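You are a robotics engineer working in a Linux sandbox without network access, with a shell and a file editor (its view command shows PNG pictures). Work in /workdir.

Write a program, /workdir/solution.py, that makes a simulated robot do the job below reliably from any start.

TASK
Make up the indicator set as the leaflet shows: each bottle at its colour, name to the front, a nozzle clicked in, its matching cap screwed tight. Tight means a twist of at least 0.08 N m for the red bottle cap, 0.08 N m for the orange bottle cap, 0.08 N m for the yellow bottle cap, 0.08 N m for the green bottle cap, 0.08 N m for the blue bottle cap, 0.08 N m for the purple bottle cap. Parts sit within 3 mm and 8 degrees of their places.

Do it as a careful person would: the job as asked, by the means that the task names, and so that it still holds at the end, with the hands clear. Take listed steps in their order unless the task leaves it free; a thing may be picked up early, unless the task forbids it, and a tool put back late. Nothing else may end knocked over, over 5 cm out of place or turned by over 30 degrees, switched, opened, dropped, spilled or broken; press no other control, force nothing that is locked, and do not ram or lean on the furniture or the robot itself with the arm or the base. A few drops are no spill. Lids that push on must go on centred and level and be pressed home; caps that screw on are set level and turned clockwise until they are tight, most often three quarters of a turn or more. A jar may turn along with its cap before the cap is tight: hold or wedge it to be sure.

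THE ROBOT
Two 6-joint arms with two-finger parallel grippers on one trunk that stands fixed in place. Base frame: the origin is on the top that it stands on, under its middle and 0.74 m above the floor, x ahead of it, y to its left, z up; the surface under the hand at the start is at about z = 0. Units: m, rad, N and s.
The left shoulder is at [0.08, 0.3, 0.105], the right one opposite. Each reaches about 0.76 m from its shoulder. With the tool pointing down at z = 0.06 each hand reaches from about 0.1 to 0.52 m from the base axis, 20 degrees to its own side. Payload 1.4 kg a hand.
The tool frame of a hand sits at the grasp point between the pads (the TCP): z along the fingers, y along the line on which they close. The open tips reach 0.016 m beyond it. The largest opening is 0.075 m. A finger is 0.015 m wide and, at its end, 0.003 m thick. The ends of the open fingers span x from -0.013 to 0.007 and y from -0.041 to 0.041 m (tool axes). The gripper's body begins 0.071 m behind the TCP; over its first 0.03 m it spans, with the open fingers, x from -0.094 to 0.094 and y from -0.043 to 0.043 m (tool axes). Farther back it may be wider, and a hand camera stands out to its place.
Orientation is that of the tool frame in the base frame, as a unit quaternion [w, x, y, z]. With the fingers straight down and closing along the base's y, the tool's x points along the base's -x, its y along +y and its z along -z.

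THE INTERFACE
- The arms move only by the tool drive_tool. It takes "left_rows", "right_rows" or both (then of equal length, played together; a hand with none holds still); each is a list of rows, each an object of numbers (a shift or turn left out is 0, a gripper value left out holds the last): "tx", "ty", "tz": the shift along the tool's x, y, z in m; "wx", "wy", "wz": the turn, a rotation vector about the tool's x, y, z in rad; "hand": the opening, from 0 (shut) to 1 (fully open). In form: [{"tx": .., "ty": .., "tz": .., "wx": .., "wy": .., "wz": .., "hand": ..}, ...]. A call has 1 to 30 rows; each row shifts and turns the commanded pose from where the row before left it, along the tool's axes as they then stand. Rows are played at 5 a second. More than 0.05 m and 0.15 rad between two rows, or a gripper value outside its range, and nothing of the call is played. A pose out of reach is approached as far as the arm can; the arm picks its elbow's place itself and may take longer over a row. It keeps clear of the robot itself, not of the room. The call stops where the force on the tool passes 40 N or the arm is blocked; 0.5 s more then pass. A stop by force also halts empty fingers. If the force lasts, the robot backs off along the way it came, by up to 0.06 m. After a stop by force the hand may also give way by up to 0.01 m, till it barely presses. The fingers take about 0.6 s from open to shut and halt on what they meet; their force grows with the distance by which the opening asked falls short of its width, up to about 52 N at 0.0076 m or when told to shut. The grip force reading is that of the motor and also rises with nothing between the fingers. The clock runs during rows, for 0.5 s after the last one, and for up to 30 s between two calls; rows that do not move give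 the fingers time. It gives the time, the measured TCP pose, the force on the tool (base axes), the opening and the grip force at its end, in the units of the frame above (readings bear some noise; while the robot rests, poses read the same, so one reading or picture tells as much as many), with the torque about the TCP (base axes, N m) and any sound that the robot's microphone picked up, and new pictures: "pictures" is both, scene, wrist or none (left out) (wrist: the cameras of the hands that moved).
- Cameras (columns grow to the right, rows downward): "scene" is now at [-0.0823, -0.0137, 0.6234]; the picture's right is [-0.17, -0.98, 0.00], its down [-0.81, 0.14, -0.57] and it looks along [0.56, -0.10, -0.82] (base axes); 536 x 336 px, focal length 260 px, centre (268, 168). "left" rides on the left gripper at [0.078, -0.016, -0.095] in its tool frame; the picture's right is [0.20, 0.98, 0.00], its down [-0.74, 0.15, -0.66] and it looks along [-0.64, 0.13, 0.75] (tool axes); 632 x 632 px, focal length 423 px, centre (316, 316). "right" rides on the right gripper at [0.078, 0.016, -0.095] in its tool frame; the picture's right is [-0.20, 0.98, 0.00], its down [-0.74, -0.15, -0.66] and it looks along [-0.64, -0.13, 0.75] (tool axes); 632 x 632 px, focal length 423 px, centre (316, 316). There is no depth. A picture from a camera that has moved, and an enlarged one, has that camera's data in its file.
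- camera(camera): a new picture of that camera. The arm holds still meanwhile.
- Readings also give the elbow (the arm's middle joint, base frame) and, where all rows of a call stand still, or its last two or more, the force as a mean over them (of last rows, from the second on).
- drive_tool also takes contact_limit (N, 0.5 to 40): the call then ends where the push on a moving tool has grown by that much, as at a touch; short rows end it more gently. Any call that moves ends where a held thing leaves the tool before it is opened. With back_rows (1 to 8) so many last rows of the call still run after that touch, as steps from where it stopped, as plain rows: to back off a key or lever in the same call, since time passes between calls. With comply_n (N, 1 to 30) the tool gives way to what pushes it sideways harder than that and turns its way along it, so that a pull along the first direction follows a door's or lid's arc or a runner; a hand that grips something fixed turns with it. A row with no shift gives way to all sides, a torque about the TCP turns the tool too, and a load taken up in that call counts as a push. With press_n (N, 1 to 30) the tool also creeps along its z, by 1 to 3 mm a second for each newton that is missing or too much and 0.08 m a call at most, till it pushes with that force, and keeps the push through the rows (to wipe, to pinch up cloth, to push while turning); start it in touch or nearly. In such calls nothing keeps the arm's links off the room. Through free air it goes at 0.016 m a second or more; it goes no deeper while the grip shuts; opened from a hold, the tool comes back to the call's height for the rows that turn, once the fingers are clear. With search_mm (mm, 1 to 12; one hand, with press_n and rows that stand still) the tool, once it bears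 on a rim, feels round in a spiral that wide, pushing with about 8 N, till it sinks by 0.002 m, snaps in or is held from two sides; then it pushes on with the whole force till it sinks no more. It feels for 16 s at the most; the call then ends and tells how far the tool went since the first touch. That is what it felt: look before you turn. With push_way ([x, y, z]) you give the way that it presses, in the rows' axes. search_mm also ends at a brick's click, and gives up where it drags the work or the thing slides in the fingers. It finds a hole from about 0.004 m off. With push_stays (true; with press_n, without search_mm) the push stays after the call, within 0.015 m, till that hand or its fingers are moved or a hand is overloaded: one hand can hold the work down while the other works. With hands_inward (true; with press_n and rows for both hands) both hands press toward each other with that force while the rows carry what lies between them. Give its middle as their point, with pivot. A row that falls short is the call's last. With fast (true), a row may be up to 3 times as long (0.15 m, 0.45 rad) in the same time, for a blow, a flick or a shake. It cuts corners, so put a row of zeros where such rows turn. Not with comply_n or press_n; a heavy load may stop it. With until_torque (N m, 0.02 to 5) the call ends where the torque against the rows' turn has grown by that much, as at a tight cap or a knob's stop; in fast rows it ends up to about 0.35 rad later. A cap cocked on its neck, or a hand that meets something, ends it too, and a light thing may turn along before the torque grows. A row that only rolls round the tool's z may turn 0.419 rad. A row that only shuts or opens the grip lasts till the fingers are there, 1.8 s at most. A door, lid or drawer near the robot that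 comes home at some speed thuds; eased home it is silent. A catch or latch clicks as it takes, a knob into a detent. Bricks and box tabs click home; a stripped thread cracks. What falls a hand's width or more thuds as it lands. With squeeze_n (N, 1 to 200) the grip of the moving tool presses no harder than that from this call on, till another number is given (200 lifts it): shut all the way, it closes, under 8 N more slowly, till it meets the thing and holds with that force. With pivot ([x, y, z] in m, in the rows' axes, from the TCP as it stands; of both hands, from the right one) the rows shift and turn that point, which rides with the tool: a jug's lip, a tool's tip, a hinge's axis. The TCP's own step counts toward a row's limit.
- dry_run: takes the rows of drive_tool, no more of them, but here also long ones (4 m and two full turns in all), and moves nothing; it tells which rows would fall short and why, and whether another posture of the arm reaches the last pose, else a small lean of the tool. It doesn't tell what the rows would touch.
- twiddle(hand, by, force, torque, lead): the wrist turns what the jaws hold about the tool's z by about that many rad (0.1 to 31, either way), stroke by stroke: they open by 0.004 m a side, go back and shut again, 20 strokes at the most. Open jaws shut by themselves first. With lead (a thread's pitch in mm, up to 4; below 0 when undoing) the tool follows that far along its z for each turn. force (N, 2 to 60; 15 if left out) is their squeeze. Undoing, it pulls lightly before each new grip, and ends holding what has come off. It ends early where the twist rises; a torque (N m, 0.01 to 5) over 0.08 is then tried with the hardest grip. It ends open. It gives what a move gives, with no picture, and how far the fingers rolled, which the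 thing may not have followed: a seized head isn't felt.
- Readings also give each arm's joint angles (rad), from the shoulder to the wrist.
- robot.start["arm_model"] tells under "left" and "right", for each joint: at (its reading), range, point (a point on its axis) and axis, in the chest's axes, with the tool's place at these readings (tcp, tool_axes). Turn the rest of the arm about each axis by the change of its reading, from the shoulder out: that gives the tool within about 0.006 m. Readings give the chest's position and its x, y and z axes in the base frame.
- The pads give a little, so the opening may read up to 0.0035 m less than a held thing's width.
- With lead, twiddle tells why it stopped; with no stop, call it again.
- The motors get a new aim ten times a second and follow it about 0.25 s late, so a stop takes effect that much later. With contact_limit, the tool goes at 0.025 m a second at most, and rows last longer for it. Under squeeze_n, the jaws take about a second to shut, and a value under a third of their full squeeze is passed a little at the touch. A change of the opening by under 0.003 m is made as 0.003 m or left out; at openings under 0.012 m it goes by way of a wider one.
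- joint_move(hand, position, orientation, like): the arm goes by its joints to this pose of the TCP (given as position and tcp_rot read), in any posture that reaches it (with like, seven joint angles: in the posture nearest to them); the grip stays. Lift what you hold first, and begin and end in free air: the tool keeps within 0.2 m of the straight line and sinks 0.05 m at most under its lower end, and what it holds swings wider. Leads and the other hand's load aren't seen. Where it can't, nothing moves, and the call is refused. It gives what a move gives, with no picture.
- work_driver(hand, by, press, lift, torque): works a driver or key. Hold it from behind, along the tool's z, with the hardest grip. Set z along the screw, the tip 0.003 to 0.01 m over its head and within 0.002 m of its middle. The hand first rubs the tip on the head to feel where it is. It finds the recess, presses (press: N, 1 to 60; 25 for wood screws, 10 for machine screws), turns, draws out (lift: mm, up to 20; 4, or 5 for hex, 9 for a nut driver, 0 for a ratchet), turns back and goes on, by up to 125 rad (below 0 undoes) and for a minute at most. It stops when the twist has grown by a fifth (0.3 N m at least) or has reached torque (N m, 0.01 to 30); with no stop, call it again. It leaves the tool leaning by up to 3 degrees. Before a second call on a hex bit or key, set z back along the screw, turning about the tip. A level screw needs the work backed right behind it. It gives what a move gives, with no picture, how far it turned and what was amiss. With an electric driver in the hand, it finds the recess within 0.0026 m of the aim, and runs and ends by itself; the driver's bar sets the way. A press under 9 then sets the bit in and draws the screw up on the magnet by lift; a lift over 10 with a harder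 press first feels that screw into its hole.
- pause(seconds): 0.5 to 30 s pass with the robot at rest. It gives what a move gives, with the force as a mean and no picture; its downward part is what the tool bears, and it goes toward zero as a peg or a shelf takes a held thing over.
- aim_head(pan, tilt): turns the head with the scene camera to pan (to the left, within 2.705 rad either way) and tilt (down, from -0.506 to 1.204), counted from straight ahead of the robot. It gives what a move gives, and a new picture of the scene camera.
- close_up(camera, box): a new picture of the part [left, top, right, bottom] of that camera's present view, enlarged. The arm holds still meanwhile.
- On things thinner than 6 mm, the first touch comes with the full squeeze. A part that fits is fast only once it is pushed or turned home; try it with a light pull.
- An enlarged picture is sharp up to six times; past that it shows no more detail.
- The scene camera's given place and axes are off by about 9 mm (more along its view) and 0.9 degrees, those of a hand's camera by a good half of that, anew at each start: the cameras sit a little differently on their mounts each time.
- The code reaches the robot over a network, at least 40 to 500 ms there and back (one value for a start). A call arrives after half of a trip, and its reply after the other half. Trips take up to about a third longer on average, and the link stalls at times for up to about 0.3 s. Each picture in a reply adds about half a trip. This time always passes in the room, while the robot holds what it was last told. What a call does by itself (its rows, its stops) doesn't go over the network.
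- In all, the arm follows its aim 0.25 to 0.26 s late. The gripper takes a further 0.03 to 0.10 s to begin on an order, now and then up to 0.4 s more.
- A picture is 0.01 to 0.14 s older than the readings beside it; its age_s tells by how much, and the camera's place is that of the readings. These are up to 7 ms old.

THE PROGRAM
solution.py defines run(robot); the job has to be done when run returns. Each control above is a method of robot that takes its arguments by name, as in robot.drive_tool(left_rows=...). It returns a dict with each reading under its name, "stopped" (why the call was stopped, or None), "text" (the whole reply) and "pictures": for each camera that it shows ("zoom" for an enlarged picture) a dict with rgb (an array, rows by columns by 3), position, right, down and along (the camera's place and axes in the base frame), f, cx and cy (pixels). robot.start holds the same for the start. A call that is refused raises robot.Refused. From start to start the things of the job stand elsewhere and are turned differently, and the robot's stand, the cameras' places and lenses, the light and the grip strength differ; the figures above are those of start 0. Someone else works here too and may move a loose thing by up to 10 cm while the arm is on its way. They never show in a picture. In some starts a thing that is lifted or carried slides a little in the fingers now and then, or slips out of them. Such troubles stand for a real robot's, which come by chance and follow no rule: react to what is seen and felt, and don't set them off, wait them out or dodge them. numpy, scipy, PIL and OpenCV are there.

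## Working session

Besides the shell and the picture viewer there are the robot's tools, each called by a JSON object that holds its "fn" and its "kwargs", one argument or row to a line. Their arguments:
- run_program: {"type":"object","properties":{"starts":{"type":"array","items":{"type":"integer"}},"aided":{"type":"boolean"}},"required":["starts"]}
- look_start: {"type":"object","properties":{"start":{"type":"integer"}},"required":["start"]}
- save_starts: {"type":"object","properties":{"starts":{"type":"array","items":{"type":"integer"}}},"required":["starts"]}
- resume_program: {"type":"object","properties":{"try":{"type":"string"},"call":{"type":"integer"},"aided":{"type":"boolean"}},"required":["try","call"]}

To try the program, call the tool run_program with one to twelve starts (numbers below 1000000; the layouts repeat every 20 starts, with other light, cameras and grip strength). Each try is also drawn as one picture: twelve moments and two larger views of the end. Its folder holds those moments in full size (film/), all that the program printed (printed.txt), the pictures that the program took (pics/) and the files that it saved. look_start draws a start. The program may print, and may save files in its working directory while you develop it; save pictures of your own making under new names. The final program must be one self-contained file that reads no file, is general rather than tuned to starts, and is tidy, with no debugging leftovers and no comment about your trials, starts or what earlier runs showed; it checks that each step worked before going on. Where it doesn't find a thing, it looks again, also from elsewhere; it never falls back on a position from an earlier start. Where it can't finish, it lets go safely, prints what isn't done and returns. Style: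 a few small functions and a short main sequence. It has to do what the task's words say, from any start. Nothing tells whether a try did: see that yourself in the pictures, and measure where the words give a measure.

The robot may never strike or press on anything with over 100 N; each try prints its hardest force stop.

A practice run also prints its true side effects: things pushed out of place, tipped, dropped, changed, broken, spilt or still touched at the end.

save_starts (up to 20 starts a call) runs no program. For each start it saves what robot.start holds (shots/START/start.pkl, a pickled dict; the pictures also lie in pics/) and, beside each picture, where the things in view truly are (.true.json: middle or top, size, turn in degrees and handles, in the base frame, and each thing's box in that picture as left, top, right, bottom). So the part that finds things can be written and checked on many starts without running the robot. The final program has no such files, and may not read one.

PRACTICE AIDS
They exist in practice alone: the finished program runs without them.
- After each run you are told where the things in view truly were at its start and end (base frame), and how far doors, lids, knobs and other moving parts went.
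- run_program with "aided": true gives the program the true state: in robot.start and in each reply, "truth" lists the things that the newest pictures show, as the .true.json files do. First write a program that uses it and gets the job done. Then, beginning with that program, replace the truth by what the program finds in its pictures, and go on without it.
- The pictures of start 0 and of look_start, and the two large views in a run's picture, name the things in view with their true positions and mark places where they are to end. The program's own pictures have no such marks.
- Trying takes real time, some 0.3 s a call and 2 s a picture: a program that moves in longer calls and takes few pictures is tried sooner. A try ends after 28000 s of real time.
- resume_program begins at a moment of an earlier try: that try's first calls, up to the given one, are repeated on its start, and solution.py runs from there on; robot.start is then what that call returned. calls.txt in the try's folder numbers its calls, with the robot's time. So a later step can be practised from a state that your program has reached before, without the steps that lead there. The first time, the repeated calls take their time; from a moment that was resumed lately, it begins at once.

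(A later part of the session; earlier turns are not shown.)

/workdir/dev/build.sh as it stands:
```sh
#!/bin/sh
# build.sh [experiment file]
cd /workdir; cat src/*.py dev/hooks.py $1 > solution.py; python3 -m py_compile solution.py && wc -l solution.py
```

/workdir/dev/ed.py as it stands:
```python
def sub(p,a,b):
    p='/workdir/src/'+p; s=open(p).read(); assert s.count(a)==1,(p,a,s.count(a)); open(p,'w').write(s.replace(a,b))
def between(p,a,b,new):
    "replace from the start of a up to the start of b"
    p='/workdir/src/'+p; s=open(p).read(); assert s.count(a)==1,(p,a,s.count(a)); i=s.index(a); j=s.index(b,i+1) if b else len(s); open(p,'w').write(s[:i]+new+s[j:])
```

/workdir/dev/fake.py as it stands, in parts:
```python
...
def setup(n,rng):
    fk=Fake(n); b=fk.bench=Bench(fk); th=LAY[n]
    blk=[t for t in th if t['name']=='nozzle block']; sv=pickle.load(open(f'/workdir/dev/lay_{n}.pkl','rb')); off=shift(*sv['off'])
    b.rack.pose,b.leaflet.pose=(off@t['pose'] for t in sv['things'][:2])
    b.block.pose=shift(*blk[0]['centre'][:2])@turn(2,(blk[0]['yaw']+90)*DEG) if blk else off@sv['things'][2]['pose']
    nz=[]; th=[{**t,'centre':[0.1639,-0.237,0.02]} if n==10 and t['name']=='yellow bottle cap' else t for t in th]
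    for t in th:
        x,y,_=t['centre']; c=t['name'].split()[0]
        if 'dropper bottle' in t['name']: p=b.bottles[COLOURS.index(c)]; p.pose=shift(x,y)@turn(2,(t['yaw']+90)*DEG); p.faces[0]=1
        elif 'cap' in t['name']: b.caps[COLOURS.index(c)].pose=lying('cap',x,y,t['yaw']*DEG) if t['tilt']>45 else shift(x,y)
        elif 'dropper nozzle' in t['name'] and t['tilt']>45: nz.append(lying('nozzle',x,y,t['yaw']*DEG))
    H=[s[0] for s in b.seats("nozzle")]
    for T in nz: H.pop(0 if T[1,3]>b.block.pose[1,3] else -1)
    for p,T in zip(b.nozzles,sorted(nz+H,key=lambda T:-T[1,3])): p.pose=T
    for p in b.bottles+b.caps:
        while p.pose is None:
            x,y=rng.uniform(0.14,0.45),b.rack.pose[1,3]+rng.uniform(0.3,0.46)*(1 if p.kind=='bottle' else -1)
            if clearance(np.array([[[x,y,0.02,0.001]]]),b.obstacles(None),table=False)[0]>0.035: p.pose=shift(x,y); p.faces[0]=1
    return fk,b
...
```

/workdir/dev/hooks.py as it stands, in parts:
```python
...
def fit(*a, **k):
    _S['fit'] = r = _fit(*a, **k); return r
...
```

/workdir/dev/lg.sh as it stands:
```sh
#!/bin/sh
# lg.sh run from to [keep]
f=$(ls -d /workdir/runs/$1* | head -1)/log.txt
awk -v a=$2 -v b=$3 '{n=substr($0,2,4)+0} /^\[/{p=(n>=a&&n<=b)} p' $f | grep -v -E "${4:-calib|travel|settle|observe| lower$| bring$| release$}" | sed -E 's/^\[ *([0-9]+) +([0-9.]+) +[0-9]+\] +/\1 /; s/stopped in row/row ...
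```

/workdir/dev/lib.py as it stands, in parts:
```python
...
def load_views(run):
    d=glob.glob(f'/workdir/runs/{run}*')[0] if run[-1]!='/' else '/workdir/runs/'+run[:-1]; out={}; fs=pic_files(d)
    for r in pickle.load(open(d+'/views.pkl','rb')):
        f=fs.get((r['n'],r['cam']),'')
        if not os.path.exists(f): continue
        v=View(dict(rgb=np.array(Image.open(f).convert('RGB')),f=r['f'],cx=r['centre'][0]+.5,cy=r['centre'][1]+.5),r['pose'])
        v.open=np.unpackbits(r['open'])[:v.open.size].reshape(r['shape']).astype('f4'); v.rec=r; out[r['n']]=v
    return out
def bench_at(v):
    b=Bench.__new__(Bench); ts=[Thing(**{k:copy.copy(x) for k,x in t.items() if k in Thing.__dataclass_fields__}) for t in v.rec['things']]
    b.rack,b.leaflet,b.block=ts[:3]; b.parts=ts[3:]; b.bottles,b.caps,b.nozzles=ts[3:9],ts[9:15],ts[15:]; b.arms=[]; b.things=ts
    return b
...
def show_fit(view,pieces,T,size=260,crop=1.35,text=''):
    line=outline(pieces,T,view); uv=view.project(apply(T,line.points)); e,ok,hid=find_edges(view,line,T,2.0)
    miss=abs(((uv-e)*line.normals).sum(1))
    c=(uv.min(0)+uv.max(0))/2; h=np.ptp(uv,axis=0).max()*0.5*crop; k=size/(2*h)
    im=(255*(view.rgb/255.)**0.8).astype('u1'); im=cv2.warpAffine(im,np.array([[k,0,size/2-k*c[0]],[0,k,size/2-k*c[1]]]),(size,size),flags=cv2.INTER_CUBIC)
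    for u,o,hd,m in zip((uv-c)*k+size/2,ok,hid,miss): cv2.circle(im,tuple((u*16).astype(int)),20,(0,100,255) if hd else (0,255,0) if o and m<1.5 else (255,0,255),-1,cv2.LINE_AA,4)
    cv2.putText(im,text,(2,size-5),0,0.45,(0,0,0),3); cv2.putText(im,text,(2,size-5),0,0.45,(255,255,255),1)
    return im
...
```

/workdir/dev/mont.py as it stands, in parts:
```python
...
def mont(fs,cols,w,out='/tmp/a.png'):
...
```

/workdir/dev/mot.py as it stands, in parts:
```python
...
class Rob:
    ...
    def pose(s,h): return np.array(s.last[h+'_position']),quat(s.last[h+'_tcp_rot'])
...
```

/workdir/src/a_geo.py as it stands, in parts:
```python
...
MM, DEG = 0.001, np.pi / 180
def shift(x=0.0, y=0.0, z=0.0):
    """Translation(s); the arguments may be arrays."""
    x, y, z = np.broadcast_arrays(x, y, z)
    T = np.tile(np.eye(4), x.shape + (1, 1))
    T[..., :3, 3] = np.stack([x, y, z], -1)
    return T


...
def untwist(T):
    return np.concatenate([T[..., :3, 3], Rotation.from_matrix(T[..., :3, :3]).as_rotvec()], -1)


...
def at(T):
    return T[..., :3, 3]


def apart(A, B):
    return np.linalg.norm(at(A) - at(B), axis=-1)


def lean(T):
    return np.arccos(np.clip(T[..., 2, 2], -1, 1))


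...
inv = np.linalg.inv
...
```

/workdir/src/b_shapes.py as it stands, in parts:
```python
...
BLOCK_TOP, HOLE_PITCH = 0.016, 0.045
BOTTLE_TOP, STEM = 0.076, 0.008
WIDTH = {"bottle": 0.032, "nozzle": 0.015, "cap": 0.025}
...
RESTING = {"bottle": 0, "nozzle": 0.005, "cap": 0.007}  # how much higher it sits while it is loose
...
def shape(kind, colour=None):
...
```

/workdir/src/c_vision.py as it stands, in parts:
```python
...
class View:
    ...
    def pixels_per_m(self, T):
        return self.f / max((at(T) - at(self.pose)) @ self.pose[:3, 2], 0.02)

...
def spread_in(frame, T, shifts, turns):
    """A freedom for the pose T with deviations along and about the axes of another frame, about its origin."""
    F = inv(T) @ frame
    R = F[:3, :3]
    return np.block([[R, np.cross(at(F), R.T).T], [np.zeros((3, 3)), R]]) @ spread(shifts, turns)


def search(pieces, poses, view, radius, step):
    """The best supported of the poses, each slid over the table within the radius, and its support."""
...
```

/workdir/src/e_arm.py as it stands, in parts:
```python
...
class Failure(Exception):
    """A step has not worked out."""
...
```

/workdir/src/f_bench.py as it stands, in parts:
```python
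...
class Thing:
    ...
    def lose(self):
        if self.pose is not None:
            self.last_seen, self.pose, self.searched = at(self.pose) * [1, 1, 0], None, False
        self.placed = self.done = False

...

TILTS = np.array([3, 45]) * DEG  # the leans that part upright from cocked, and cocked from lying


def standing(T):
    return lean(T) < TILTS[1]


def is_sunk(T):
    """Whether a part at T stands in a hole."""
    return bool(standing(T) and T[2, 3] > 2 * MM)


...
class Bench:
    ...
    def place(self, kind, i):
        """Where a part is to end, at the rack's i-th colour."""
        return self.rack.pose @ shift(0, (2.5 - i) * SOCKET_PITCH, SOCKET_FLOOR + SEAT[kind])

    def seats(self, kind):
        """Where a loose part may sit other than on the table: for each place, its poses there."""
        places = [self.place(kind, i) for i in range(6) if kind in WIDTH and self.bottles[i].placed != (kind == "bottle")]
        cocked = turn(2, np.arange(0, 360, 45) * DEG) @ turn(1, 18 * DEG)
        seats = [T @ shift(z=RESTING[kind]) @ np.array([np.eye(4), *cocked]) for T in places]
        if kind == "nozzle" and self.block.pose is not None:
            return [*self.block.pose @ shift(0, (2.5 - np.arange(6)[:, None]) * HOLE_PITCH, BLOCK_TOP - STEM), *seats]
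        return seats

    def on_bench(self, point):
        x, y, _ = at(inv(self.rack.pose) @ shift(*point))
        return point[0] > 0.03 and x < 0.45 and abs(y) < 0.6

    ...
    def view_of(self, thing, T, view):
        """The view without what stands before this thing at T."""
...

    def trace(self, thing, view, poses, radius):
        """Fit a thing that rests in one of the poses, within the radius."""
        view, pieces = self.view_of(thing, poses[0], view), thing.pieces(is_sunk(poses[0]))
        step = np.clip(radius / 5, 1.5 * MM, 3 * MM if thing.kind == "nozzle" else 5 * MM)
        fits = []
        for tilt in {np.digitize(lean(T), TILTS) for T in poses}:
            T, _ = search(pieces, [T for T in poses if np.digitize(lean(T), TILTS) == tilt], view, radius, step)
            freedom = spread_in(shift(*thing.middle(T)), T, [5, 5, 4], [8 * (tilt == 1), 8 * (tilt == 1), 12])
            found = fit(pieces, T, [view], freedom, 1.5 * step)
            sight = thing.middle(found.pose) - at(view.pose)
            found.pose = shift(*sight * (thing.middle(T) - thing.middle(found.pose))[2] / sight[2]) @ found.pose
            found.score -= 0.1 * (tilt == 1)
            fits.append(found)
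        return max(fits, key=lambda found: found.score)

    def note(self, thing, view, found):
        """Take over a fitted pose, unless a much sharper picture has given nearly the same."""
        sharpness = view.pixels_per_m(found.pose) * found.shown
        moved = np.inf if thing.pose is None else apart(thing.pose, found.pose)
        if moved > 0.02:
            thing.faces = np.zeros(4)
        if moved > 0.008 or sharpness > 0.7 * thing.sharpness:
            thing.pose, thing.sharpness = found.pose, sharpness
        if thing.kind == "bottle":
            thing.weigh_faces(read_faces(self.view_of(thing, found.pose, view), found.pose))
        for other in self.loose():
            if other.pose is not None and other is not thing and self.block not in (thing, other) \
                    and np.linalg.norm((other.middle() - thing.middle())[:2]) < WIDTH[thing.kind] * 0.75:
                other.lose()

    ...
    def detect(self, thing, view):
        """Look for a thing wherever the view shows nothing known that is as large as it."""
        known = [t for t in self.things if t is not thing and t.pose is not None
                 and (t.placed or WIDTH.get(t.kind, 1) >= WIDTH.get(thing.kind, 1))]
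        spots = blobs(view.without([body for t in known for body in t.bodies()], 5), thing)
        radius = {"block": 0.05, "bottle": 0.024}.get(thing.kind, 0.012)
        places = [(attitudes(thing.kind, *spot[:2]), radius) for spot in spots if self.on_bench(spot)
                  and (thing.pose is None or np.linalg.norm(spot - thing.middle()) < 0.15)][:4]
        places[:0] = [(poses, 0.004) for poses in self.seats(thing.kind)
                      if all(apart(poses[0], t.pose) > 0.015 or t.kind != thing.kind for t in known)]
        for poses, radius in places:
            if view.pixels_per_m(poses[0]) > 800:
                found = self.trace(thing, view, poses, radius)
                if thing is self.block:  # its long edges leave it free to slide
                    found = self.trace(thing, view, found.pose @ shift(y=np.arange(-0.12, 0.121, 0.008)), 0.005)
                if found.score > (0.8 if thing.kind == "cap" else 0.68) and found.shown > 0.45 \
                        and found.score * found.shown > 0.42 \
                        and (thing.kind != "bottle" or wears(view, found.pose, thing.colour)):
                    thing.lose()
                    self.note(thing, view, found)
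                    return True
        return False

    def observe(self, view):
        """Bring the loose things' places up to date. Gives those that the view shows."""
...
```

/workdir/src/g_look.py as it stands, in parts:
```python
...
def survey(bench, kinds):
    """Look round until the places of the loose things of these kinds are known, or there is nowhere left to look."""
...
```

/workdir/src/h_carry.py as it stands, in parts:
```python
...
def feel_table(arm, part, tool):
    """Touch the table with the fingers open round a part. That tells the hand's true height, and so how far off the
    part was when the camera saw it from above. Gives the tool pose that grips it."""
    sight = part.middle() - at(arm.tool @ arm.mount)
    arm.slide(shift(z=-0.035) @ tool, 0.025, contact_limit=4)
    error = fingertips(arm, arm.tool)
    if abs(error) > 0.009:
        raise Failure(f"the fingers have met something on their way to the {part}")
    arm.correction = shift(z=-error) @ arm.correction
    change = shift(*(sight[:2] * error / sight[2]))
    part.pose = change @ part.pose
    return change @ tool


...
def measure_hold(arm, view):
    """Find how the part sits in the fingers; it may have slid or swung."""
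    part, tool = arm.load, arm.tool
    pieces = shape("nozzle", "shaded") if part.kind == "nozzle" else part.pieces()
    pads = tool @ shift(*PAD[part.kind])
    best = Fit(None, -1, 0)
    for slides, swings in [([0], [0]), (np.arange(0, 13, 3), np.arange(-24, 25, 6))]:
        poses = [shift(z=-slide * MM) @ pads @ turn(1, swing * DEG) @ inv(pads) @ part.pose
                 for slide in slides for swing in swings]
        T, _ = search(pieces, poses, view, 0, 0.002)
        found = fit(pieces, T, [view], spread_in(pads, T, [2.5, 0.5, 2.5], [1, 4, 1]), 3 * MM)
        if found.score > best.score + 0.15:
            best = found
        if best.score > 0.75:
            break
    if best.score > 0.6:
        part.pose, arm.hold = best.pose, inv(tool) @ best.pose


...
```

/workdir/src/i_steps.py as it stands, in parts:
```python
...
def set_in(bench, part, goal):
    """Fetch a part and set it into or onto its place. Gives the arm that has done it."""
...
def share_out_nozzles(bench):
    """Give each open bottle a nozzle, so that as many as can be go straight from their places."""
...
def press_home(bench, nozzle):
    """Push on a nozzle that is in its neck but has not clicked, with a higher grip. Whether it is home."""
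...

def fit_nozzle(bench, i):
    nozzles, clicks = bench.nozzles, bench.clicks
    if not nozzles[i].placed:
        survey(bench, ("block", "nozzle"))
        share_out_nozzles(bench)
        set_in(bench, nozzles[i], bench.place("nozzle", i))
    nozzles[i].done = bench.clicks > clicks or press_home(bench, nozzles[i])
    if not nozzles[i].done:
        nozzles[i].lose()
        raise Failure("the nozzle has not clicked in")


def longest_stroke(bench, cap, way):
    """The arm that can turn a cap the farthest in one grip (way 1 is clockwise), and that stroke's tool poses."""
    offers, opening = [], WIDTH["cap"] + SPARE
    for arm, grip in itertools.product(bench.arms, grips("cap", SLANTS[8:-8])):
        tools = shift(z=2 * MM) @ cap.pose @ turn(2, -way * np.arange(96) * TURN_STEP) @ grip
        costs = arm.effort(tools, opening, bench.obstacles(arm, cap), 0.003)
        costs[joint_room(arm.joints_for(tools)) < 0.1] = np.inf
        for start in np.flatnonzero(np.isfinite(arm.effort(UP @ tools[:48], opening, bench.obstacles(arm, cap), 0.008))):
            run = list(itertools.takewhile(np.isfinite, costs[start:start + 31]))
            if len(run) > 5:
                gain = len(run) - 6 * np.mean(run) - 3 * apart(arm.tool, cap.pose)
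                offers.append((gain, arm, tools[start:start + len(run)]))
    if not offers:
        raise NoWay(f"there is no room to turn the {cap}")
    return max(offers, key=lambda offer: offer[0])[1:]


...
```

```bash
cd /workdir && cat > /tmp/e.py <<'EOF'
exec(open('/workdir/dev/ed.py').read())
between('f_bench.py','    def seats(self','    def on_bench(', '''    def seats(self, kind):
        """The poses in which a loose part may sit in a hole or on a neck."""
        free = [i for i in range(6) if kind in WIDTH and self.bottles[i].placed != (kind == "bottle")]
        seats = [self.place(kind, i) @ shift(z=RESTING[kind]) for i in free]
        if kind == "nozzle" and self.block.pose is not None:
            seats[:0] = self.block.pose @ shift(0, (2.5 - np.arange(6)) * HOLE_PITCH, BLOCK_TOP - STEM)
        return seats

''')
between('f_bench.py','    def trace(self','    def note(', '''    def trace(self, thing, view, poses, radius):
        """Fit a thing that rests in one of the poses, within the radius. The camera's height may be off."""
        view, pieces = self.view_of(thing, poses[0], view), thing.pieces(is_sunk(poses[0]))
        step = np.clip(radius / 5, 1.5 * MM, 3 * MM if thing.kind == "nozzle" else 5 * MM)
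        fits = []
        for group in filter(None, ([T for T in poses if standing(T)], [T for T in poses if not standing(T)])):
            T, _ = search(pieces, group, view, radius, step)
            middle = thing.middle(T)
            sight = (middle - at(view.pose)) / (middle - at(view.pose))[2]
            if view.pixels_per_m(T) > 1800:
                T, _ = search(pieces, shift(*np.outer(sight, [0, -0.005, 0.005])) @ T, view, 1.5 * step, step / 2)
            found = fit(pieces, T, [view], spread_in(shift(*thing.middle(T)), T, [5, 5, 3], [0, 0, 12]), 1.5 * step)
            found.pose = shift(*sight * (middle - thing.middle(found.pose))[2]) @ found.pose
            fits.append(found)
        return max(fits, key=lambda found: found.score)

''')
sub('f_bench.py','TILTS = np.array([3, 45]) * DEG  # the leans that part upright from cocked, and cocked from lying\n\n\n','')
sub('f_bench.py','TILTS[1]','45 * DEG')
sub('f_bench.py','''[(poses, 0.004) for poses in self.seats(thing.kind)
                      if all(apart(poses[0], t.pose) > 0.015 or t.kind != thing.kind for t in known)]''','''[([T], 0.004) for T in self.seats(thing.kind)
                      if all(apart(T, t.pose) > 0.015 or t.kind != thing.kind for t in known)]''')
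sub('h_carry.py','abs(error) > 0.009','abs(error) > 0.012')
between('i_steps.py','def fit_nozzle(','def longest_stroke(','''def fit_nozzle(bench, i):
    goal, clicks = bench.place("nozzle", i), bench.clicks
    if not bench.nozzles[i].placed:
        survey(bench, ("block", "nozzle"))
        share_out_nozzles(bench)
    nozzle = bench.nozzles[i]
    if nozzle.pose is None or apart(nozzle.pose, goal) > 0.015:
        set_in(bench, nozzle, goal)
    nozzle.pose, nozzle.placed = goal, True
    nozzle.done = bench.clicks > clicks or press_home(bench, nozzle)
    if not nozzle.done:
        nozzle.lose()
        raise Failure("the nozzle has not clicked in")


''')
EOF
python3 /tmp/e.py; sed -i 's/H=\[s\[0\] for s in b.seats("nozzle")\]/H=b.seats("nozzle")/' dev/fake.py; cat > /tmp/t.py <<'EOF'
import sys; sys.path.insert(0,'/workdir/dev')
from lib import *
V=load_views('023_start27/')
for n in (748,836,857,875):
    v=V[n]; b=bench_at(v); t=b.caps[3]
    t0=time.time(); seen=b.observe(v)
    print(n,[ (str(x),(at(x.pose)*1e3).round(),round(lean(x.pose)/DEG)) for x in seen],round(time.time()-t0,1))
EOF
python3 /tmp/t.py; cat dev/det2.py | head -40
```

```text
748 [('green cap', array([ 481., -428.,   -0.]), 0)] 1.5
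836 [('green cap', array([ 484., -427.,    0.]), 0)] 1.2
857 [('green cap', array([ 481., -431.,    0.]), 0)] 1.2
875 [('green cap', array([ 480., -428.,    0.]), 0)] 1.4
exec(open('/workdir/dev/det.py').read().split("if __name__")[0])
tiles=[]
for n,nm in [(0,'red dropper'),(1,'yellow dropper'),(3,'green dropper'),(5,'blue dropper'),(5,'green dropper'),(9,'purple dropper'),(11,'yellow dropper'),(12,'blue dropper'),(18,'green dropper'),(0,'orange bottle cap'),(2,'blue bottle cap'),(6,'blue bottle cap'),(16,'orange bottle cap'),(8,'nozzle block'),(4,'orange bottle cap')]:
    b,zs,vs=fresh(n)
    for v in zs: b.observe(v)
    off=compare(b,n)[0]; x=[x for x in LAY[n] if nm in x['name']][0]; t=[t for t in [b.block]+b.parts if name(t)==x['name']][0]; p=np.array(x['centre'])-[*off,0]
    best=None
    for v in zs:
        if sample(v.open,v.project(p[None]))>0.99:
            f=b.trace(t,v,attitudes(t.kind,*p[:2]),0.01)
            if best is None or f.shown>best[0].shown: best=f,v
    f,v=best; tiles.append(show_fit(b.view_of(t,f.pose,v),t.pieces(),f.pose,text=f'{n} {f.score:.2f} {f.shown:.2f} {v.pixels_per_m(f.pose):.0f}'))
mont(tiles,5,260)
```

```bash
cd /workdir && cat > /tmp/t.py <<'EOF'
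import sys; sys.path.insert(0,'/workdir/dev')
from lib import *
import types
_fit=fit; last={}
def fit(*a,**k):
    r=_fit(*a,**k); last.setdefault('all',[]).append(r); return r
ims=[]; sc=[]
for run in ('018_start21','018_start25','023_start24','023_start27'):
    V=load_views(run+'/')
    for n,v in V.items():
        if not v.rec['load']: continue
        b=bench_at(v); part=b.things[v.rec['load']]; T0=part.pose
        arm=types.SimpleNamespace(load=part,tool=v.rec['tool'],hold=None); last.clear()
        measure_hold(arm,v); best=max(last['all'],key=lambda f:f.score); sc.append((part.kind,round(best.score,2)))
        d=untwist(inv(arm.tool)@best.pose@inv(T0)@arm.tool)/[MM,MM,MM,DEG,DEG,DEG]
        if best.score<0.7 or abs(d[:3]).max()>2:
            print(run,n,part,round(best.score,2),d.round(1))
            ims.append(show_fit(v,shape('nozzle','shaded') if part.kind=='nozzle' else part.pieces(),best.pose,text=f'{run[-2:]} {n} {best.score:.2f}',crop=1.5))
print(len(sc))
mont(ims[:15],5,260)
EOF
python3 /tmp/t.py; cat dev/mont.py
```

```text
import sys
from PIL import Image, ImageDraw
def mont(fs,cols,w,out='/tmp/a.png'):
    ims=[Image.open(f).convert('RGB') if isinstance(f,str) else Image.fromarray(f) for f in fs]
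    ims=[i.resize((w,round(i.height*w/i.width)),Image.LANCZOS) for i in ims]
    rows=[ims[i:i+cols] for i in range(0,len(ims),cols)]
    W=Image.new('RGB',(cols*w,sum(max(i.height for i in r) for r in rows))); y=0;k=0
    for r in rows:
        for j,i in enumerate(r):
            W.paste(i,(j*w,y)); f=fs[k]; k+=1
            ImageDraw.Draw(W).text((j*w+3,y+2),f.split('/')[-1][:-4] if isinstance(f,str) else str(k-1),fill=(255,255,0))
        y+=max(i.height for i in r)
    W.save(out)
if __name__=='__main__': mont(sys.argv[3:],int(sys.argv[1]),int(sys.argv[2]))Traceback (most recent call last):
  File "/tmp/t.py", line 14, in <module>
    measure_hold(arm,v); best=max(last['all'],key=lambda f:f.score); sc.append((part.kind,round(best.score,2)))
                                  ~~~~^^^^^^^
KeyError: 'all'
```

View /tmp/a.png

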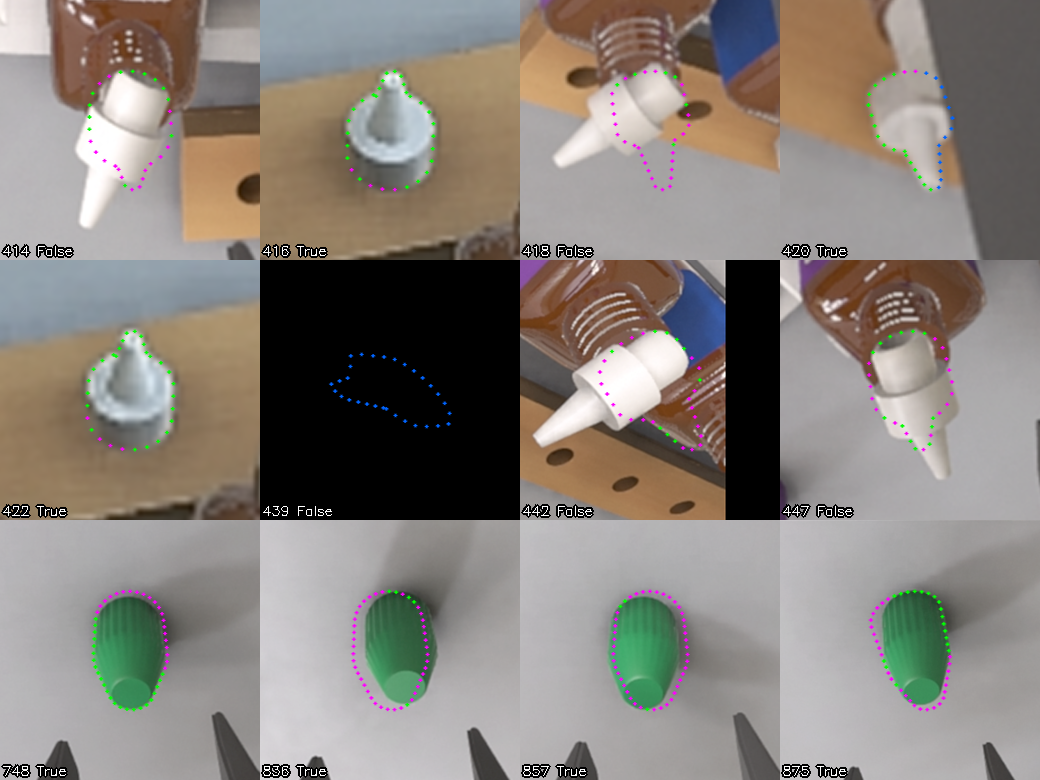

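```bash
cd /workdir && sed -i 's/^from lib import \*$/from lib import *; import lib/; s/^ims=\[\]; sc=\[\]/lib.fit=fit; ims=[]; sc=[]/' /tmp/t.py && cp /tmp/t.py dev/holdcheck.py && python3 /tmp/t.py
```

```text
018_start21 123 blue bottle 0.68 [-0.7 -0.1 -0.   0.1  0.1 -0.2]
018_start21 157 purple bottle 0.43 [ 0.2 -0.   0.3 -0.1 -0.9  0. ]
018_start21 179 red bottle 0.48 [ 1.1  0.   0.6  0.1 -0.9 -0. ]
018_start21 375 red cap 0.65 [-0.5 -0.1 -0.8  0.1  0.4 -0. ]
018_start21 651 orange cap 0.68 [ 0.6 -0.1  0.7 -0.  -0.  -0. ]
018_start25 335 nozzle 0.0 [ 0.  0. -0.  0.  0. -0.]
023_start24 113 green bottle 0.65 [ 0.3 -0.1 -0.2 -0.2 -0.2  0.2]
023_start24 153 blue bottle 0.57 [ 0.5 -0.1 -0.5  0.2  1.4  0. ]
023_start24 213 purple bottle 0.58 [ 0.5 -0.1 -0.3  0.2  1.6  0. ]
023_start24 391 nozzle 0.69 [ 0.4 -0.1 -0.3 -0.1 -0.8 -0. ]
023_start24 442 nozzle 0.9 [ 0.2 -0.2  3.   0.  17.5  0. ]
023_start24 455 nozzle 0.9 [ 6.1 -0.2  2.6 -0.  -6.1  0.1]
023_start24 467 nozzle 0.63 [  9.2   0.2   4.6   0.1 -23.6  -0.1]
023_start27 148 blue bottle 0.52 [-0.6 -0.  -0.1  0.   5.4  0. ]
023_start27 188 purple bottle 0.63 [-0.8 -0.1 -0.9  0.   0.3  0. ]
023_start27 270 nozzle 0.8 [-2.1 -0.1  3.6  0.  24.3  0. ]
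023_start27 284 nozzle 0.65 [ 0.9 -0.2  4.3 -0.  18.2  0. ]
023_start27 298 nozzle 0.79 [-2.3 -0.1  3.5 -0.  24.4  0. ]
023_start27 375 nozzle 0.53 [-0.4 -0.1  0.2 -0.   0.1  0.1]
023_start27 403 nozzle 0.55 [-0.2  0.   0.2 -0.1 -0.5  0. ]
023_start27 490 red cap 0.67 [0.2 0.2 1.1 0.2 0.7 0.2]
023_start27 498 red cap 0.58 [0.1 0.2 0.9 0.2 0.  0.2]
023_start27 511 red cap 0.58 [0.1 0.2 1.  0.2 0.2 0.2]
023_start27 1007 green cap 0.48 [ 0.8  0.1  3.1 -0.1 -6.3  0. ]
83
```

View /tmp/a.png

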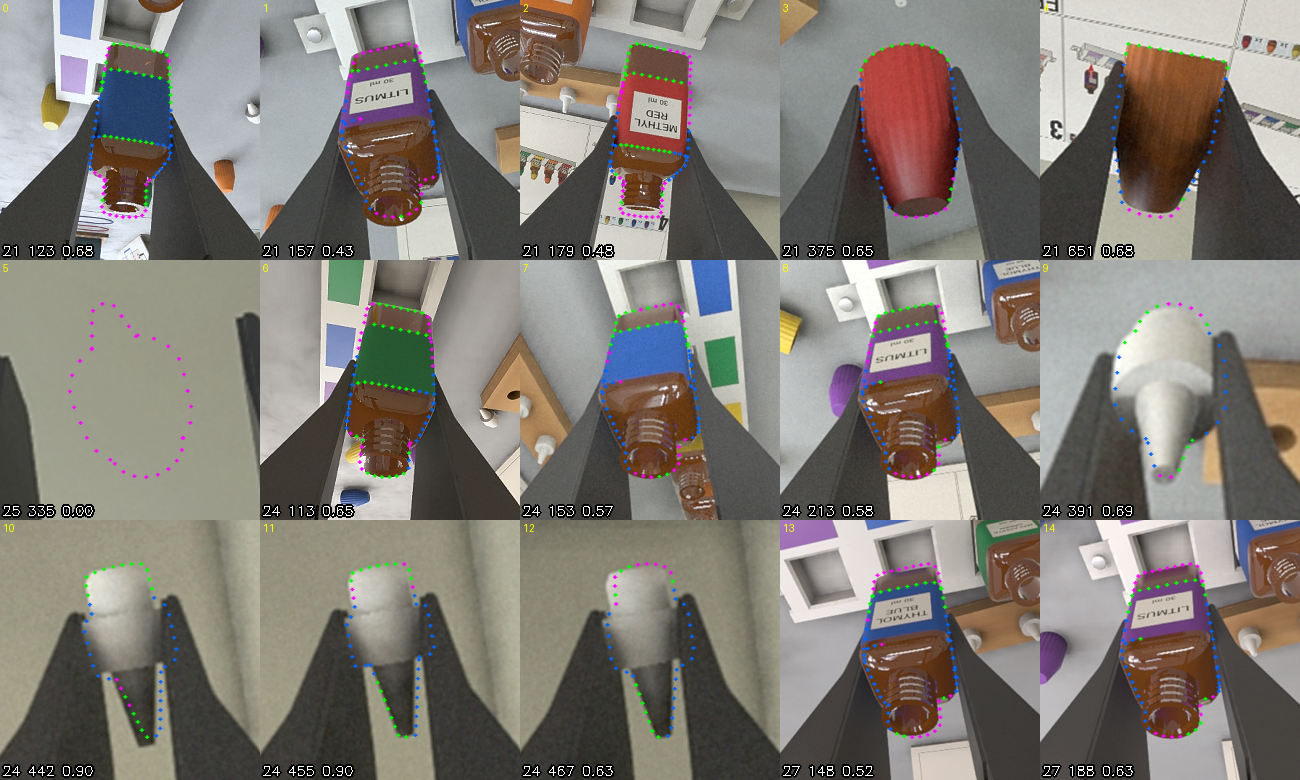

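```bash
cd /workdir && sed -i 's/\[2.5, 0.5, 2.5\], \[1, 4, 1\]/[1.5, 0.5, 2.5], [1, 4, 1]/' src/h_carry.py && sh dev/build.sh && python3 dev/fake.py 1 | cut -c1-300
```

```text
1803 solution.py
1 | rL30>30+ oL0>0+ yL10>10+ gL10>10+ bL0>0+ bR0>0+ pL0>0+ pR0>0+ | nL0>0 nL10>10 nL10>10 nR20t>20- nR30t>45+ nR0t>0 nR10>10 nR0>0 | rR20t>20/L31s0 oR10t>10/L31s0 yR20t>20/R31s0 gR0t>0/R31s0 bR0t>0/R31s0 pR0t>0/R31s0 t 1038 calls 503 cpu 26 
```

{"fn": "run_program", "kwargs": {
  "starts": [22,36,30,39]
}}

```text
start 22: the program ran to its end; ended at 1370 s after 669 calls; force stops 0; side effects: none; picture: runs/025_start22/film.png
truly, at the start (base frame, m): red dropper bottle middle [0.528, 0.238, 0.038], turned -87.0 degrees; orange dropper bottle middle [0.265, 0.215, 0.038], turned -134.0 degrees; yellow dropper bottle middle [0.485, 0.334, 0.038], turned 31.0 degrees; green dropper bottle middle [0.311, 0.337, 0.038], turned -68.0 degrees; blue dropper bottle middle [0.409, 0.199, 0.038], turned -96.0 degrees; purple dropper bottle middle [0.199, 0.215, 0.038], turned 167.0 degrees; orange bottle cap middle [0.423, -0.381, 0.02], turned -61.0 degrees; yellow bottle cap middle [0.21, -0.297, 0.02], turned -102.0 degrees; blue bottle cap middle [0.197, -0.35, 0.02], turned -74.0 degrees; dropper nozzle middle [0.329, -0.169, 0.008], turned -33.0 degrees; purple bottle cap middle [0.383, -0.272, 0.02], turned -56.0 degrees; leaflet middle [0.551, -0.07, 0.133], turned -93.0 degrees; nozzle block middle [0.361, -0.029, 0.008], turned -98.0 degrees
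truly, at the end (base frame, m): red dropper bottle middle [0.28, 0.083, 0.043], turned -90.0 degrees; orange dropper bottle middle [0.28, 0.025, 0.043], turned -88.0 degrees; yellow dropper bottle middle [0.28, -0.033, 0.043], turned -91.0 degrees; green dropper bottle middle [0.28, -0.091, 0.043], turned -89.0 degrees; blue dropper bottle middle [0.28, -0.149, 0.043], turned -89.0 degrees; purple dropper bottle middle [0.28, -0.207, 0.043], turned -88.0 degrees; red bottle cap middle [0.28, 0.083, 0.089], turned 135.0 degrees; orange bottle cap middle [0.28, 0.025, 0.089], turned 13.0 degrees; yellow bottle cap middle [0.21, -0.297, 0.02], turned -102.0 degrees; green bottle cap middle [0.28, -0.091, 0.089], turned -36.0 degrees; blue bottle cap middle [0.28, -0.149, 0.089], turned -26.0 degrees; dropper nozzle middle [0.325, -0.176, 0.007], turned -123.0 degrees; purple bottle cap middle [0.28, -0.207, 0.089], turned -24.0 degrees; nozzle block middle [0.36, -0.033, 0.008], turned -97.0 degrees; leaflet middle [0.551, -0.07, 0.133], turned -93.0 degrees
Trouble at yellow: the nozzle lies otherwise than it seemed.
Trouble at yellow: the fingers have met something on their way to the nozzle.
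Trouble at yellow: the nozzle cannot be gripped where it is.
Trouble at yellow: the nozzle cannot be gripped where it is.
Trouble at yellow: the nozzle cannot be gripped where it is.
Trouble at yellow: the nozzle cannot be gripped where it is.
Trouble at yellow: the nozzle cannot be gripped where it is.
Trouble at yellow: the nozzle cannot be gripped where it is.
Trouble at yellow: the nozzle cannot be gripped where it is.
Trouble at yellow: the nozzle cannot be gripped where it is.
Not done: yellow nozzle, yellow cap.
calls 669 clock 1352.4 real 2073 cpu 183

start 36: the program ran to its end; ended at 1779 s after 942 calls; force stops 0; side effects: none; picture: runs/025_start36/film.png
truly, at the start (base frame, m): red dropper bottle middle [0.368, 0.139, 0.038], turned -96.0 degrees; orange dropper bottle middle [0.262, 0.063, 0.038], turned -67.0 degrees; yellow dropper bottle middle [0.27, 0.297, 0.038], turned -95.0 degrees; green dropper bottle middle [0.128, 0.225, 0.038], turned -103.0 degrees; blue dropper bottle middle [0.353, 0.088, 0.038], turned 88.0 degrees; purple dropper bottle middle [0.229, 0.13, 0.038], turned 179.0 degrees; dropper nozzle middle [0.272, 0.0, 0.024], turned -91.0 degrees; dropper nozzle middle [0.271, -0.045, 0.024], turned -91.0 degrees; orange bottle cap middle [0.325, -0.438, 0.02], turned -91.0 degrees; dropper nozzle middle [0.269, -0.09, 0.024], turned -91.0 degrees; yellow bottle cap middle [0.217, -0.384, 0.02], turned -85.0 degrees; dropper nozzle middle [0.267, -0.18, 0.024], turned -91.0 degrees; blue bottle cap middle [0.208, -0.429, 0.013], turned -170.0 degrees; dropper nozzle middle [0.266, -0.225, 0.024], turned -91.0 degrees; purple bottle cap middle [0.296, -0.332, 0.02], turned -94.0 degrees; leaflet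 middle [0.45, -0.185, 0.133], turned -87.0 degrees
truly, at the end (base frame, m): red dropper bottle middle [0.18, 0.033, 0.043], turned -90.0 degrees; orange dropper bottle middle [0.18, -0.025, 0.043], turned -90.0 degrees; yellow dropper bottle middle [0.18, -0.083, 0.043], turned -89.0 degrees; green dropper bottle middle [0.18, -0.141, 0.043], turned -89.0 degrees; blue dropper bottle middle [0.18, -0.199, 0.043], turned -88.0 degrees; purple dropper bottle middle [0.18, -0.257, 0.043], turned -89.0 degrees; red bottle cap middle [0.18, 0.033, 0.089], turned 28.0 degrees; orange bottle cap middle [0.18, -0.025, 0.089], turned -46.0 degrees; yellow bottle cap middle [0.18, -0.083, 0.089], turned 11.0 degrees; dropper nozzle middle [0.18, -0.025, 0.089], turned -137.0 degrees; green bottle cap middle [0.18, -0.141, 0.089], turned -60.0 degrees; dropper nozzle middle [0.18, -0.257, 0.088], turned -121.0 degrees; blue bottle cap middle [0.18, -0.199, 0.089], turned -135.0 degrees; purple bottle cap middle [0.18, -0.257, 0.089], turned -121.0 degrees; leaflet middle [0.451, -0.185, 0.133], turned -88.0 degrees; nozzle block middle [0.262, -0.113, 0.008], turned -94.0 degrees
Trouble at green: the green bottle lies otherwise than it seemed.
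Trouble at green: the left arm has come too near to the robot's body.
Trouble at purple: the right arm has come too near to the robot's body.
Trouble at green: the fingers have met something on their way to the green cap.
Trouble at blue: the blue cap is not where it was.
Trouble at blue: the blue cap is not where it was.
Trouble at purple: the purple bottle is not where it was.
Trouble at purple: the right arm has come too near to the robot's body.
The indicator set is made up.
calls 942 clock 1778.7 real 2741 cpu 211

start 30: the program ran to its end; ended at 1858 s after 934 calls; force stops 0; side effects: none; picture: runs/025_start30/film.png
truly, at the start (base frame, m): red dropper bottle middle [0.354, 0.223, 0.038], turned 130.0 degrees; orange dropper bottle middle [0.182, 0.183, 0.038], turned -73.0 degrees; yellow dropper bottle middle [0.4, 0.283, 0.038], turned -86.0 degrees; green dropper bottle middle [0.222, 0.279, 0.038], turned -90.0 degrees; blue dropper bottle middle [0.317, 0.154, 0.038], turned -112.0 degrees; purple dropper bottle middle [0.255, 0.224, 0.038], turned -93.0 degrees; red bottle cap middle [0.143, -0.527, 0.02], turned -71.0 degrees; orange bottle cap middle [0.49, -0.302, 0.02], turned -68.0 degrees; yellow bottle cap middle [0.167, -0.237, 0.02], turned -90.0 degrees; green bottle cap middle [0.418, -0.382, 0.013], turned 140.0 degrees; blue bottle cap middle [0.155, -0.451, 0.013], turned 118.0 degrees; dropper nozzle middle [0.344, -0.261, 0.008], turned -171.0 degrees; nozzle block middle [0.325, -0.057, 0.008], turned -107.0 degrees; leaflet middle [0.519, -0.004, 0.133], turned -93.0 degrees
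truly, at the end (base frame, m): red dropper bottle middle [0.23, 0.033, 0.043], turned -89.0 degrees; orange dropper bottle middle [0.23, -0.025, 0.043], turned -91.0 degrees; yellow dropper bottle middle [0.23, -0.083, 0.043], turned -91.0 degrees; green dropper bottle middle [0.23, -0.141, 0.043], turned -88.0 degrees; blue dropper bottle middle [0.23, -0.199, 0.043], turned -88.0 degrees; purple dropper bottle middle [0.23, -0.257, 0.043], turned -91.0 degrees; red bottle cap middle [0.23, 0.033, 0.089], turned 50.0 degrees; orange bottle cap middle [0.23, -0.025, 0.089], turned -40.0 degrees; dropper nozzle middle [0.23, -0.141, 0.089], turned -72.0 degrees; yellow bottle cap middle [0.23, -0.083, 0.089], turned -18.0 degrees; dropper nozzle middle [0.23, -0.083, 0.089], turned -121.0 degrees; green bottle cap middle [0.23, -0.141, 0.089], turned -89.0 degrees; dropper nozzle middle [0.23, -0.199, 0.089], turned -133.0 degrees; blue bottle cap middle [0.23, -0.199, 0.089], turned 49.0 degrees; dropper nozzle middle [0.23, -0.257, 0.088], turned -8.0 degrees; purple bottle cap middle [0.23, -0.257, 0.089], turned -58.0 degrees
Trouble at orange: the fingers have met something on their way to the nozzle.
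Trouble at purple: the nozzle lies otherwise than it seemed.
Trouble at purple: the right arm has come too near to the robot's body.
Trouble at purple: the nozzle is not where it was.
Trouble at purple: the nozzle is not where it was.
Trouble at purple: the grip on the nozzle has missed.
Trouble at yellow: the right arm has come too near to the robot's body.
Trouble at yellow: the right arm has come too near to the robot's body.
Trouble at yellow: the right arm has come too near to the robot's body.
Trouble at yellow: the right arm has come too near to the robot's body.
Trouble at yellow: the right arm has come too near to the robot's body.
Trouble at purple: the nozzle is not where it was.
Trouble at yellow: the right arm has come too near to the robot's body.
The indicator set is made up.
calls 934 clock 1857.7 real 2735 cpu 230

start 39: the program ran to its end; ended at 729 s after 320 calls; force stops 0; side effects: none; picture: runs/025_start39/film.png
truly, at the start (base frame, m): red dropper bottle middle [0.322, 0.255, 0.038], turned -63.0 degrees; orange dropper bottle middle [0.212, 0.17, 0.038], turned -174.0 degrees; yellow dropper bottle middle [0.452, 0.304, 0.038], turned -76.0 degrees; green dropper bottle middle [0.375, 0.328, 0.038], turned -95.0 degrees; blue dropper bottle middle [0.285, 0.153, 0.038], turned -129.0 degrees; purple dropper bottle middle [0.213, 0.229, 0.038], turned 27.0 degrees; dropper nozzle middle [0.346, 0.111, 0.008], turned 149.0 degrees; orange bottle cap middle [0.322, -0.368, 0.013], turned 45.0 degrees; yellow bottle cap middle [0.26, -0.308, 0.013], turned -152.0 degrees; blue bottle cap middle [0.23, -0.371, 0.02], turned -71.0 degrees; purple bottle cap middle [0.314, -0.311, 0.02], turned -105.0 degrees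; leaflet middle [0.518, -0.159, 0.133], turned -84.0 degrees; nozzle block middle [0.307, -0.092, 0.008], turned -99.0 degrees
truly, at the end (base frame, m): red dropper bottle middle [0.23, 0.083, 0.043], turned -90.0 degrees; orange dropper bottle middle [0.23, 0.025, 0.043], turned -89.0 degrees; yellow dropper bottle middle [0.23, -0.033, 0.043], turned -90.0 degrees; green dropper bottle middle [0.23, -0.091, 0.043], turned -90.0 degrees; blue dropper bottle middle [0.23, -0.149, 0.043], turned -90.0 degrees; purple dropper bottle middle [0.23, -0.207, 0.043], turned -91.0 degrees; dropper nozzle middle [0.378, 0.053, 0.007], turned 122.0 degrees; red bottle cap middle [0.217, -0.456, 0.02], turned -115.0 degrees; dropper nozzle middle [0.23, 0.084, 0.089], turned -152.0 degrees; orange bottle cap middle [0.322, -0.368, 0.013], turned 45.0 degrees; dropper nozzle middle [0.23, -0.091, 0.089], turned -104.0 degrees; yellow bottle cap middle [0.26, -0.308, 0.013], turned -152.0 degrees; dropper nozzle middle [0.23, -0.149, 0.089], turned -91.0 degrees; green bottle cap middle [0.301, -0.465, 0.02], turned -112.0 degrees; dropper nozzle middle [0.23, -0.032, 0.089], turned -90.0 degrees; blue bottle cap middle [0.23, -0.371, 0.02], turned -71.0 degrees
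Trouble at red: the nozzle cannot be gripped where it is.
Trouble at orange: the nozzle cannot be gripped where it is.
Trouble at purple: the nozzle cannot be gripped where it is.
Trouble at orange: the grip on the nozzle has missed.
Trouble at purple: the nozzle cannot be gripped where it is.
Trouble at orange: the left arm cannot reach that far.
Cannot go on: the left hand cannot be got clear.
Not done: orange nozzle, purple nozzle, red cap, orange cap, yellow cap, green cap, blue cap, purple cap.
calls 320 clock 729.2 real 1104 cpu 135
```

```bash
cd /workdir; W=230 sh dev/lg.sh 025_start39 185 320 "calib|travel|settle| lower$| bring$| release$|FAIL (set_in|fit_nozzle)|SNAP|feel_in|rise" | grep -v -E "squeeze_n|'cl': 5" | head -120
```

```text
185 right {'cl': 8} tool (128.7,-1.4,52.1 h-89 l179.8) w47.6 F [1.0, 0.2, 0.2] g 0.1 
193 hold [ 0.1 -0.1 -0.7 -0.1  0.6  0. ] foot [-0.6 -0.0 0.7 | 0.1 0.6 -0.0] score 0.77 shown 0.57
205 check_bottles
207 fit_nozzle 0
209 observe cpu 2.7 block 8.8; nozzle 0.2; nozzle 0.4 LOST []
211 observe cpu 2.2 block 13.9; nozzle 0.2; nozzle 0.0; nozzle 0.3; nozzle NEW (309.5,-114.3,8.0 h172 l0.0); nozzle NEW (316.3,-69.6,8.0 h171 l0.0) LOST []
211 set_in nozzle
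211 plan nozzle (271.2,-233.8,7.5 h-40 l90.0) [0. 0. 0. 0.] left cost inf (277.6,-239.3,19.7 h140 l160.0) spot None cpu 2.7
211 draw_clear nozzle
211 FAIL draw_clear the nozzle cannot be gripped where it is
211 recover
211 fit_nozzle 1
211 set_in nozzle
211 plan nozzle (271.2,-233.8,7.5 h-40 l90.0) [0. 0. 0. 0.] left cost inf (277.6,-239.3,19.7 h140 l160.0) spot None cpu 2.5
211 draw_clear nozzle
211 FAIL draw_clear the nozzle cannot be gripped where it is
211 recover
211 fit_nozzle 2
211 set_in nozzle
211 plan nozzle (302.7,-159.0,8.0 h171 l0.0) [0. 0. 0. 0.] right cost 1.04 (302.7,-159.0,33.8 h171 l180.0) spot None cpu 0.1
211 pick nozzle
213 observe cpu 2.1 block 11.1; purple cap 6.2; nozzle 0.4; nozzle 0.8; nozzle 0.9; nozzle 0.6 LOST []
214 right {'cl': 8} tool (303.0,-158.9,36.3 h171 l179.6) w31.0 F [-0.6, 0.4, 0.2] g 0.0 
220 hold [-0.1 -0.  -0.5  0.2 -0.8 -0. ] foot [0.5 -0.1 0.5 | -0.2 -0.8 -0.0] score 1.00 shown 0.44
228 right {'search_mm': 4, 'press_n': 25} tool (233.5,-35.4,99.0 h-180 l178.0) w13.6 F [0.9, -0.1, 0.7] g 35.6 stop: row 2 it sank and bears again, or is held from two {'went': [-0.0009, -0.0009, -0.0059], 'heard': 'snap'}
230 fit_nozzle 3
230 set_in nozzle
230 plan nozzle (315.4,-69.5,8.0 h171 l0.0) [0. 0. 0. 0.] right cost 0.97 (315.4,-69.5,33.8 h-174 l180.0) spot None cpu 0.1
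230 pick nozzle
232 observe cpu 1.6 block 11.7; nozzle 1.7; nozzle 1.4; nozzle 1.4 LOST []
234 right {'cl': 8} tool (316.7,-71.9,37.4 h-174 l179.5) w29.6 F [0.7, -0.4, 0.8] g 0.0 
239 hold [-0.  -0.2 -0.8 -0.2 -1.4 -0. ] foot [0.7 -0.1 0.8 | 0.2 -1.4 0.0] score 0.87 shown 0.44
245 right {'search_mm': 4, 'press_n': 25} tool (233.4,-93.0,99.2 h-179 l177.9) w13.6 F [0.7, -0.2, 1.7] g 31.0 stop: row 2 it sank and bears again, or is held from two {'went': [-0.0006, -0.0009, -0.0061], 'heard': 'snap'}
247 fit_nozzle 4
247 set_in nozzle
247 plan nozzle (308.9,-116.0,8.0 h172 l0.0) [0. 0. 0. 0.] right cost 0.85 (308.9,-116.0,33.8 h157 l180.0) spot None cpu 0.1
247 pick nozzle
249 observe cpu 1.7 block 1.2; orange cap 0.0; purple cap 0.5; nozzle 0.9; nozzle 0.9 LOST []
250 right {'cl': 8} tool (308.8,-116.9,34.2 h157 l179.6) w29.6 F [-0.5, -1.1, 1.0] g 0.0 
256 hold [ 0.1 -0.2 -0.5 -0.2 -0.7 -0. ] foot [0.1 -0.2 0.5 | -0.0 -0.7 0.0] score 0.94 shown 0.49
262 right {'search_mm': 4, 'press_n': 25} tool (235.6,-150.0,98.9 h166 l179.2) w13.6 F [0.5, -0.9, 2.0] g 33.1 stop: row 2 it sank and bears again, or is held from two {'went': [-0.0005, -0.0006, -0.0058], 'heard': 'snap'}
264 fit_nozzle 5
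264 set_in nozzle
264 plan nozzle (270.7,-234.2,7.5 h-40 l90.0) [0. 0. 0. 0.] left cost inf (277.2,-239.5,19.7 h140 l160.0) spot None cpu 2.3
264 draw_clear nozzle
264 FAIL draw_clear the nozzle cannot be gripped where it is
264 recover
264 check_bottles
266 fit_nozzle 0
266 set_in nozzle
266 plan nozzle (321.7,-26.8,8.0 h172 l0.0) [0. 0. 0. 0.] left cost 1.30 (321.7,-26.8,33.8 h-143 l180.0) spot None cpu 0.1
266 pick nozzle
268 observe cpu 2.3 nozzle 0.9 LOST []
270 left {'cl': 8} tool (325.0,-29.5,37.3 h-142 l179.9) w30.4 F [0.9, -0.5, 0.3] g 0.1 
276 hold [-0.3 -0.1 -0.3 -0.2 -1.  -0. ] foot [0.7 -0.4 0.3 | -0.3 -1.0 0.0] score 0.88 shown 0.50
281 left {'search_mm': 4, 'press_n': 25} tool (231.3,81.1,105.8 h150 l178.6) w13.6 F [-0.8, 0.8, 9.3] g 31.9 stop:  {'went': [0.0, -0.0003, 0.0]}
284 hold [-0.1 -0.  -0.  -0.1  0.1 -0. ] foot [0.0 0.0 0.0 | 0.1 0.0 0.0] score 0.94 shown 0.48
288 left {'search_mm': 7, 'press_n': 25} tool (231.5,82.5,99.3 h166 l178.4) w13.6 F [1.7, -0.4, 1.5] g 31.7 stop: row 2 it sank and bears again, or is held from two  {'went': [-0.0012, 0.001, -0.0058], 'heard': 'snap'}
290 fit_nozzle 1
290 set_in nozzle
290 plan nozzle (337.0,116.7,7.5 h-31 l90.0) [0. 0. 0. 0.] left cost 8.14 (344.2,112.4,19.7 h149 l160.0) spot (212.2,256.6,7.5 h60 l90.0) cpu 2.5
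290 pick nozzle
292 observe cpu 1.7 nozzle 1.3 LOST []
294 left {'cl': 4} tool (345.8,114.6,18.5 h148 l159.6) w29.6 F [-0.7, 0.4, -0.8] g 0.1 stop: row 15 TOUCH {}
298 FAIL pick the grip on the nozzle has missed
298 recover
300 fit_nozzle 5
302 observe cpu 2.4  LOST []
304 observe cpu 2.6  LOST []
306 observe cpu 1.4 nozzle NEW (361.3,47.5,7.5 h-25 l90.0) LOST []
306 set_in nozzle
306 plan nozzle (270.7,-234.2,7.5 h-40 l90.0) [0. 0. 0. 0.] left cost inf (277.2,-239.5,19.7 h140 l160.0) spot None cpu 2.3
306 draw_clear nozzle
306 FAIL draw_clear the nozzle cannot be gripped where it is
306 recover
306 check_bottles
307 fit_nozzle 1
307 set_in nozzle
307 plan nozzle (361.3,47.5,7.5 h-25 l90.0) [0. 0. 0. 0.] left cost inf (368.9,44.0,19.7 h155 l160.0) spot None cpu 2.2
307 draw_clear nozzle
310 observe cpu 1.4 orange cap 10.1; purple cap 2.6; nozzle 4.5 LOST []
313 left {'cl': 8} tool (373.9,46.0,25.9 h24 l170.3) w38.6 F [-0.2, 0.5, 0.7] g 0.1 
317 FAIL draw_clear the left arm cannot reach that far
317 recover
318 FAIL recover the left hand cannot be got clear
320 END
```

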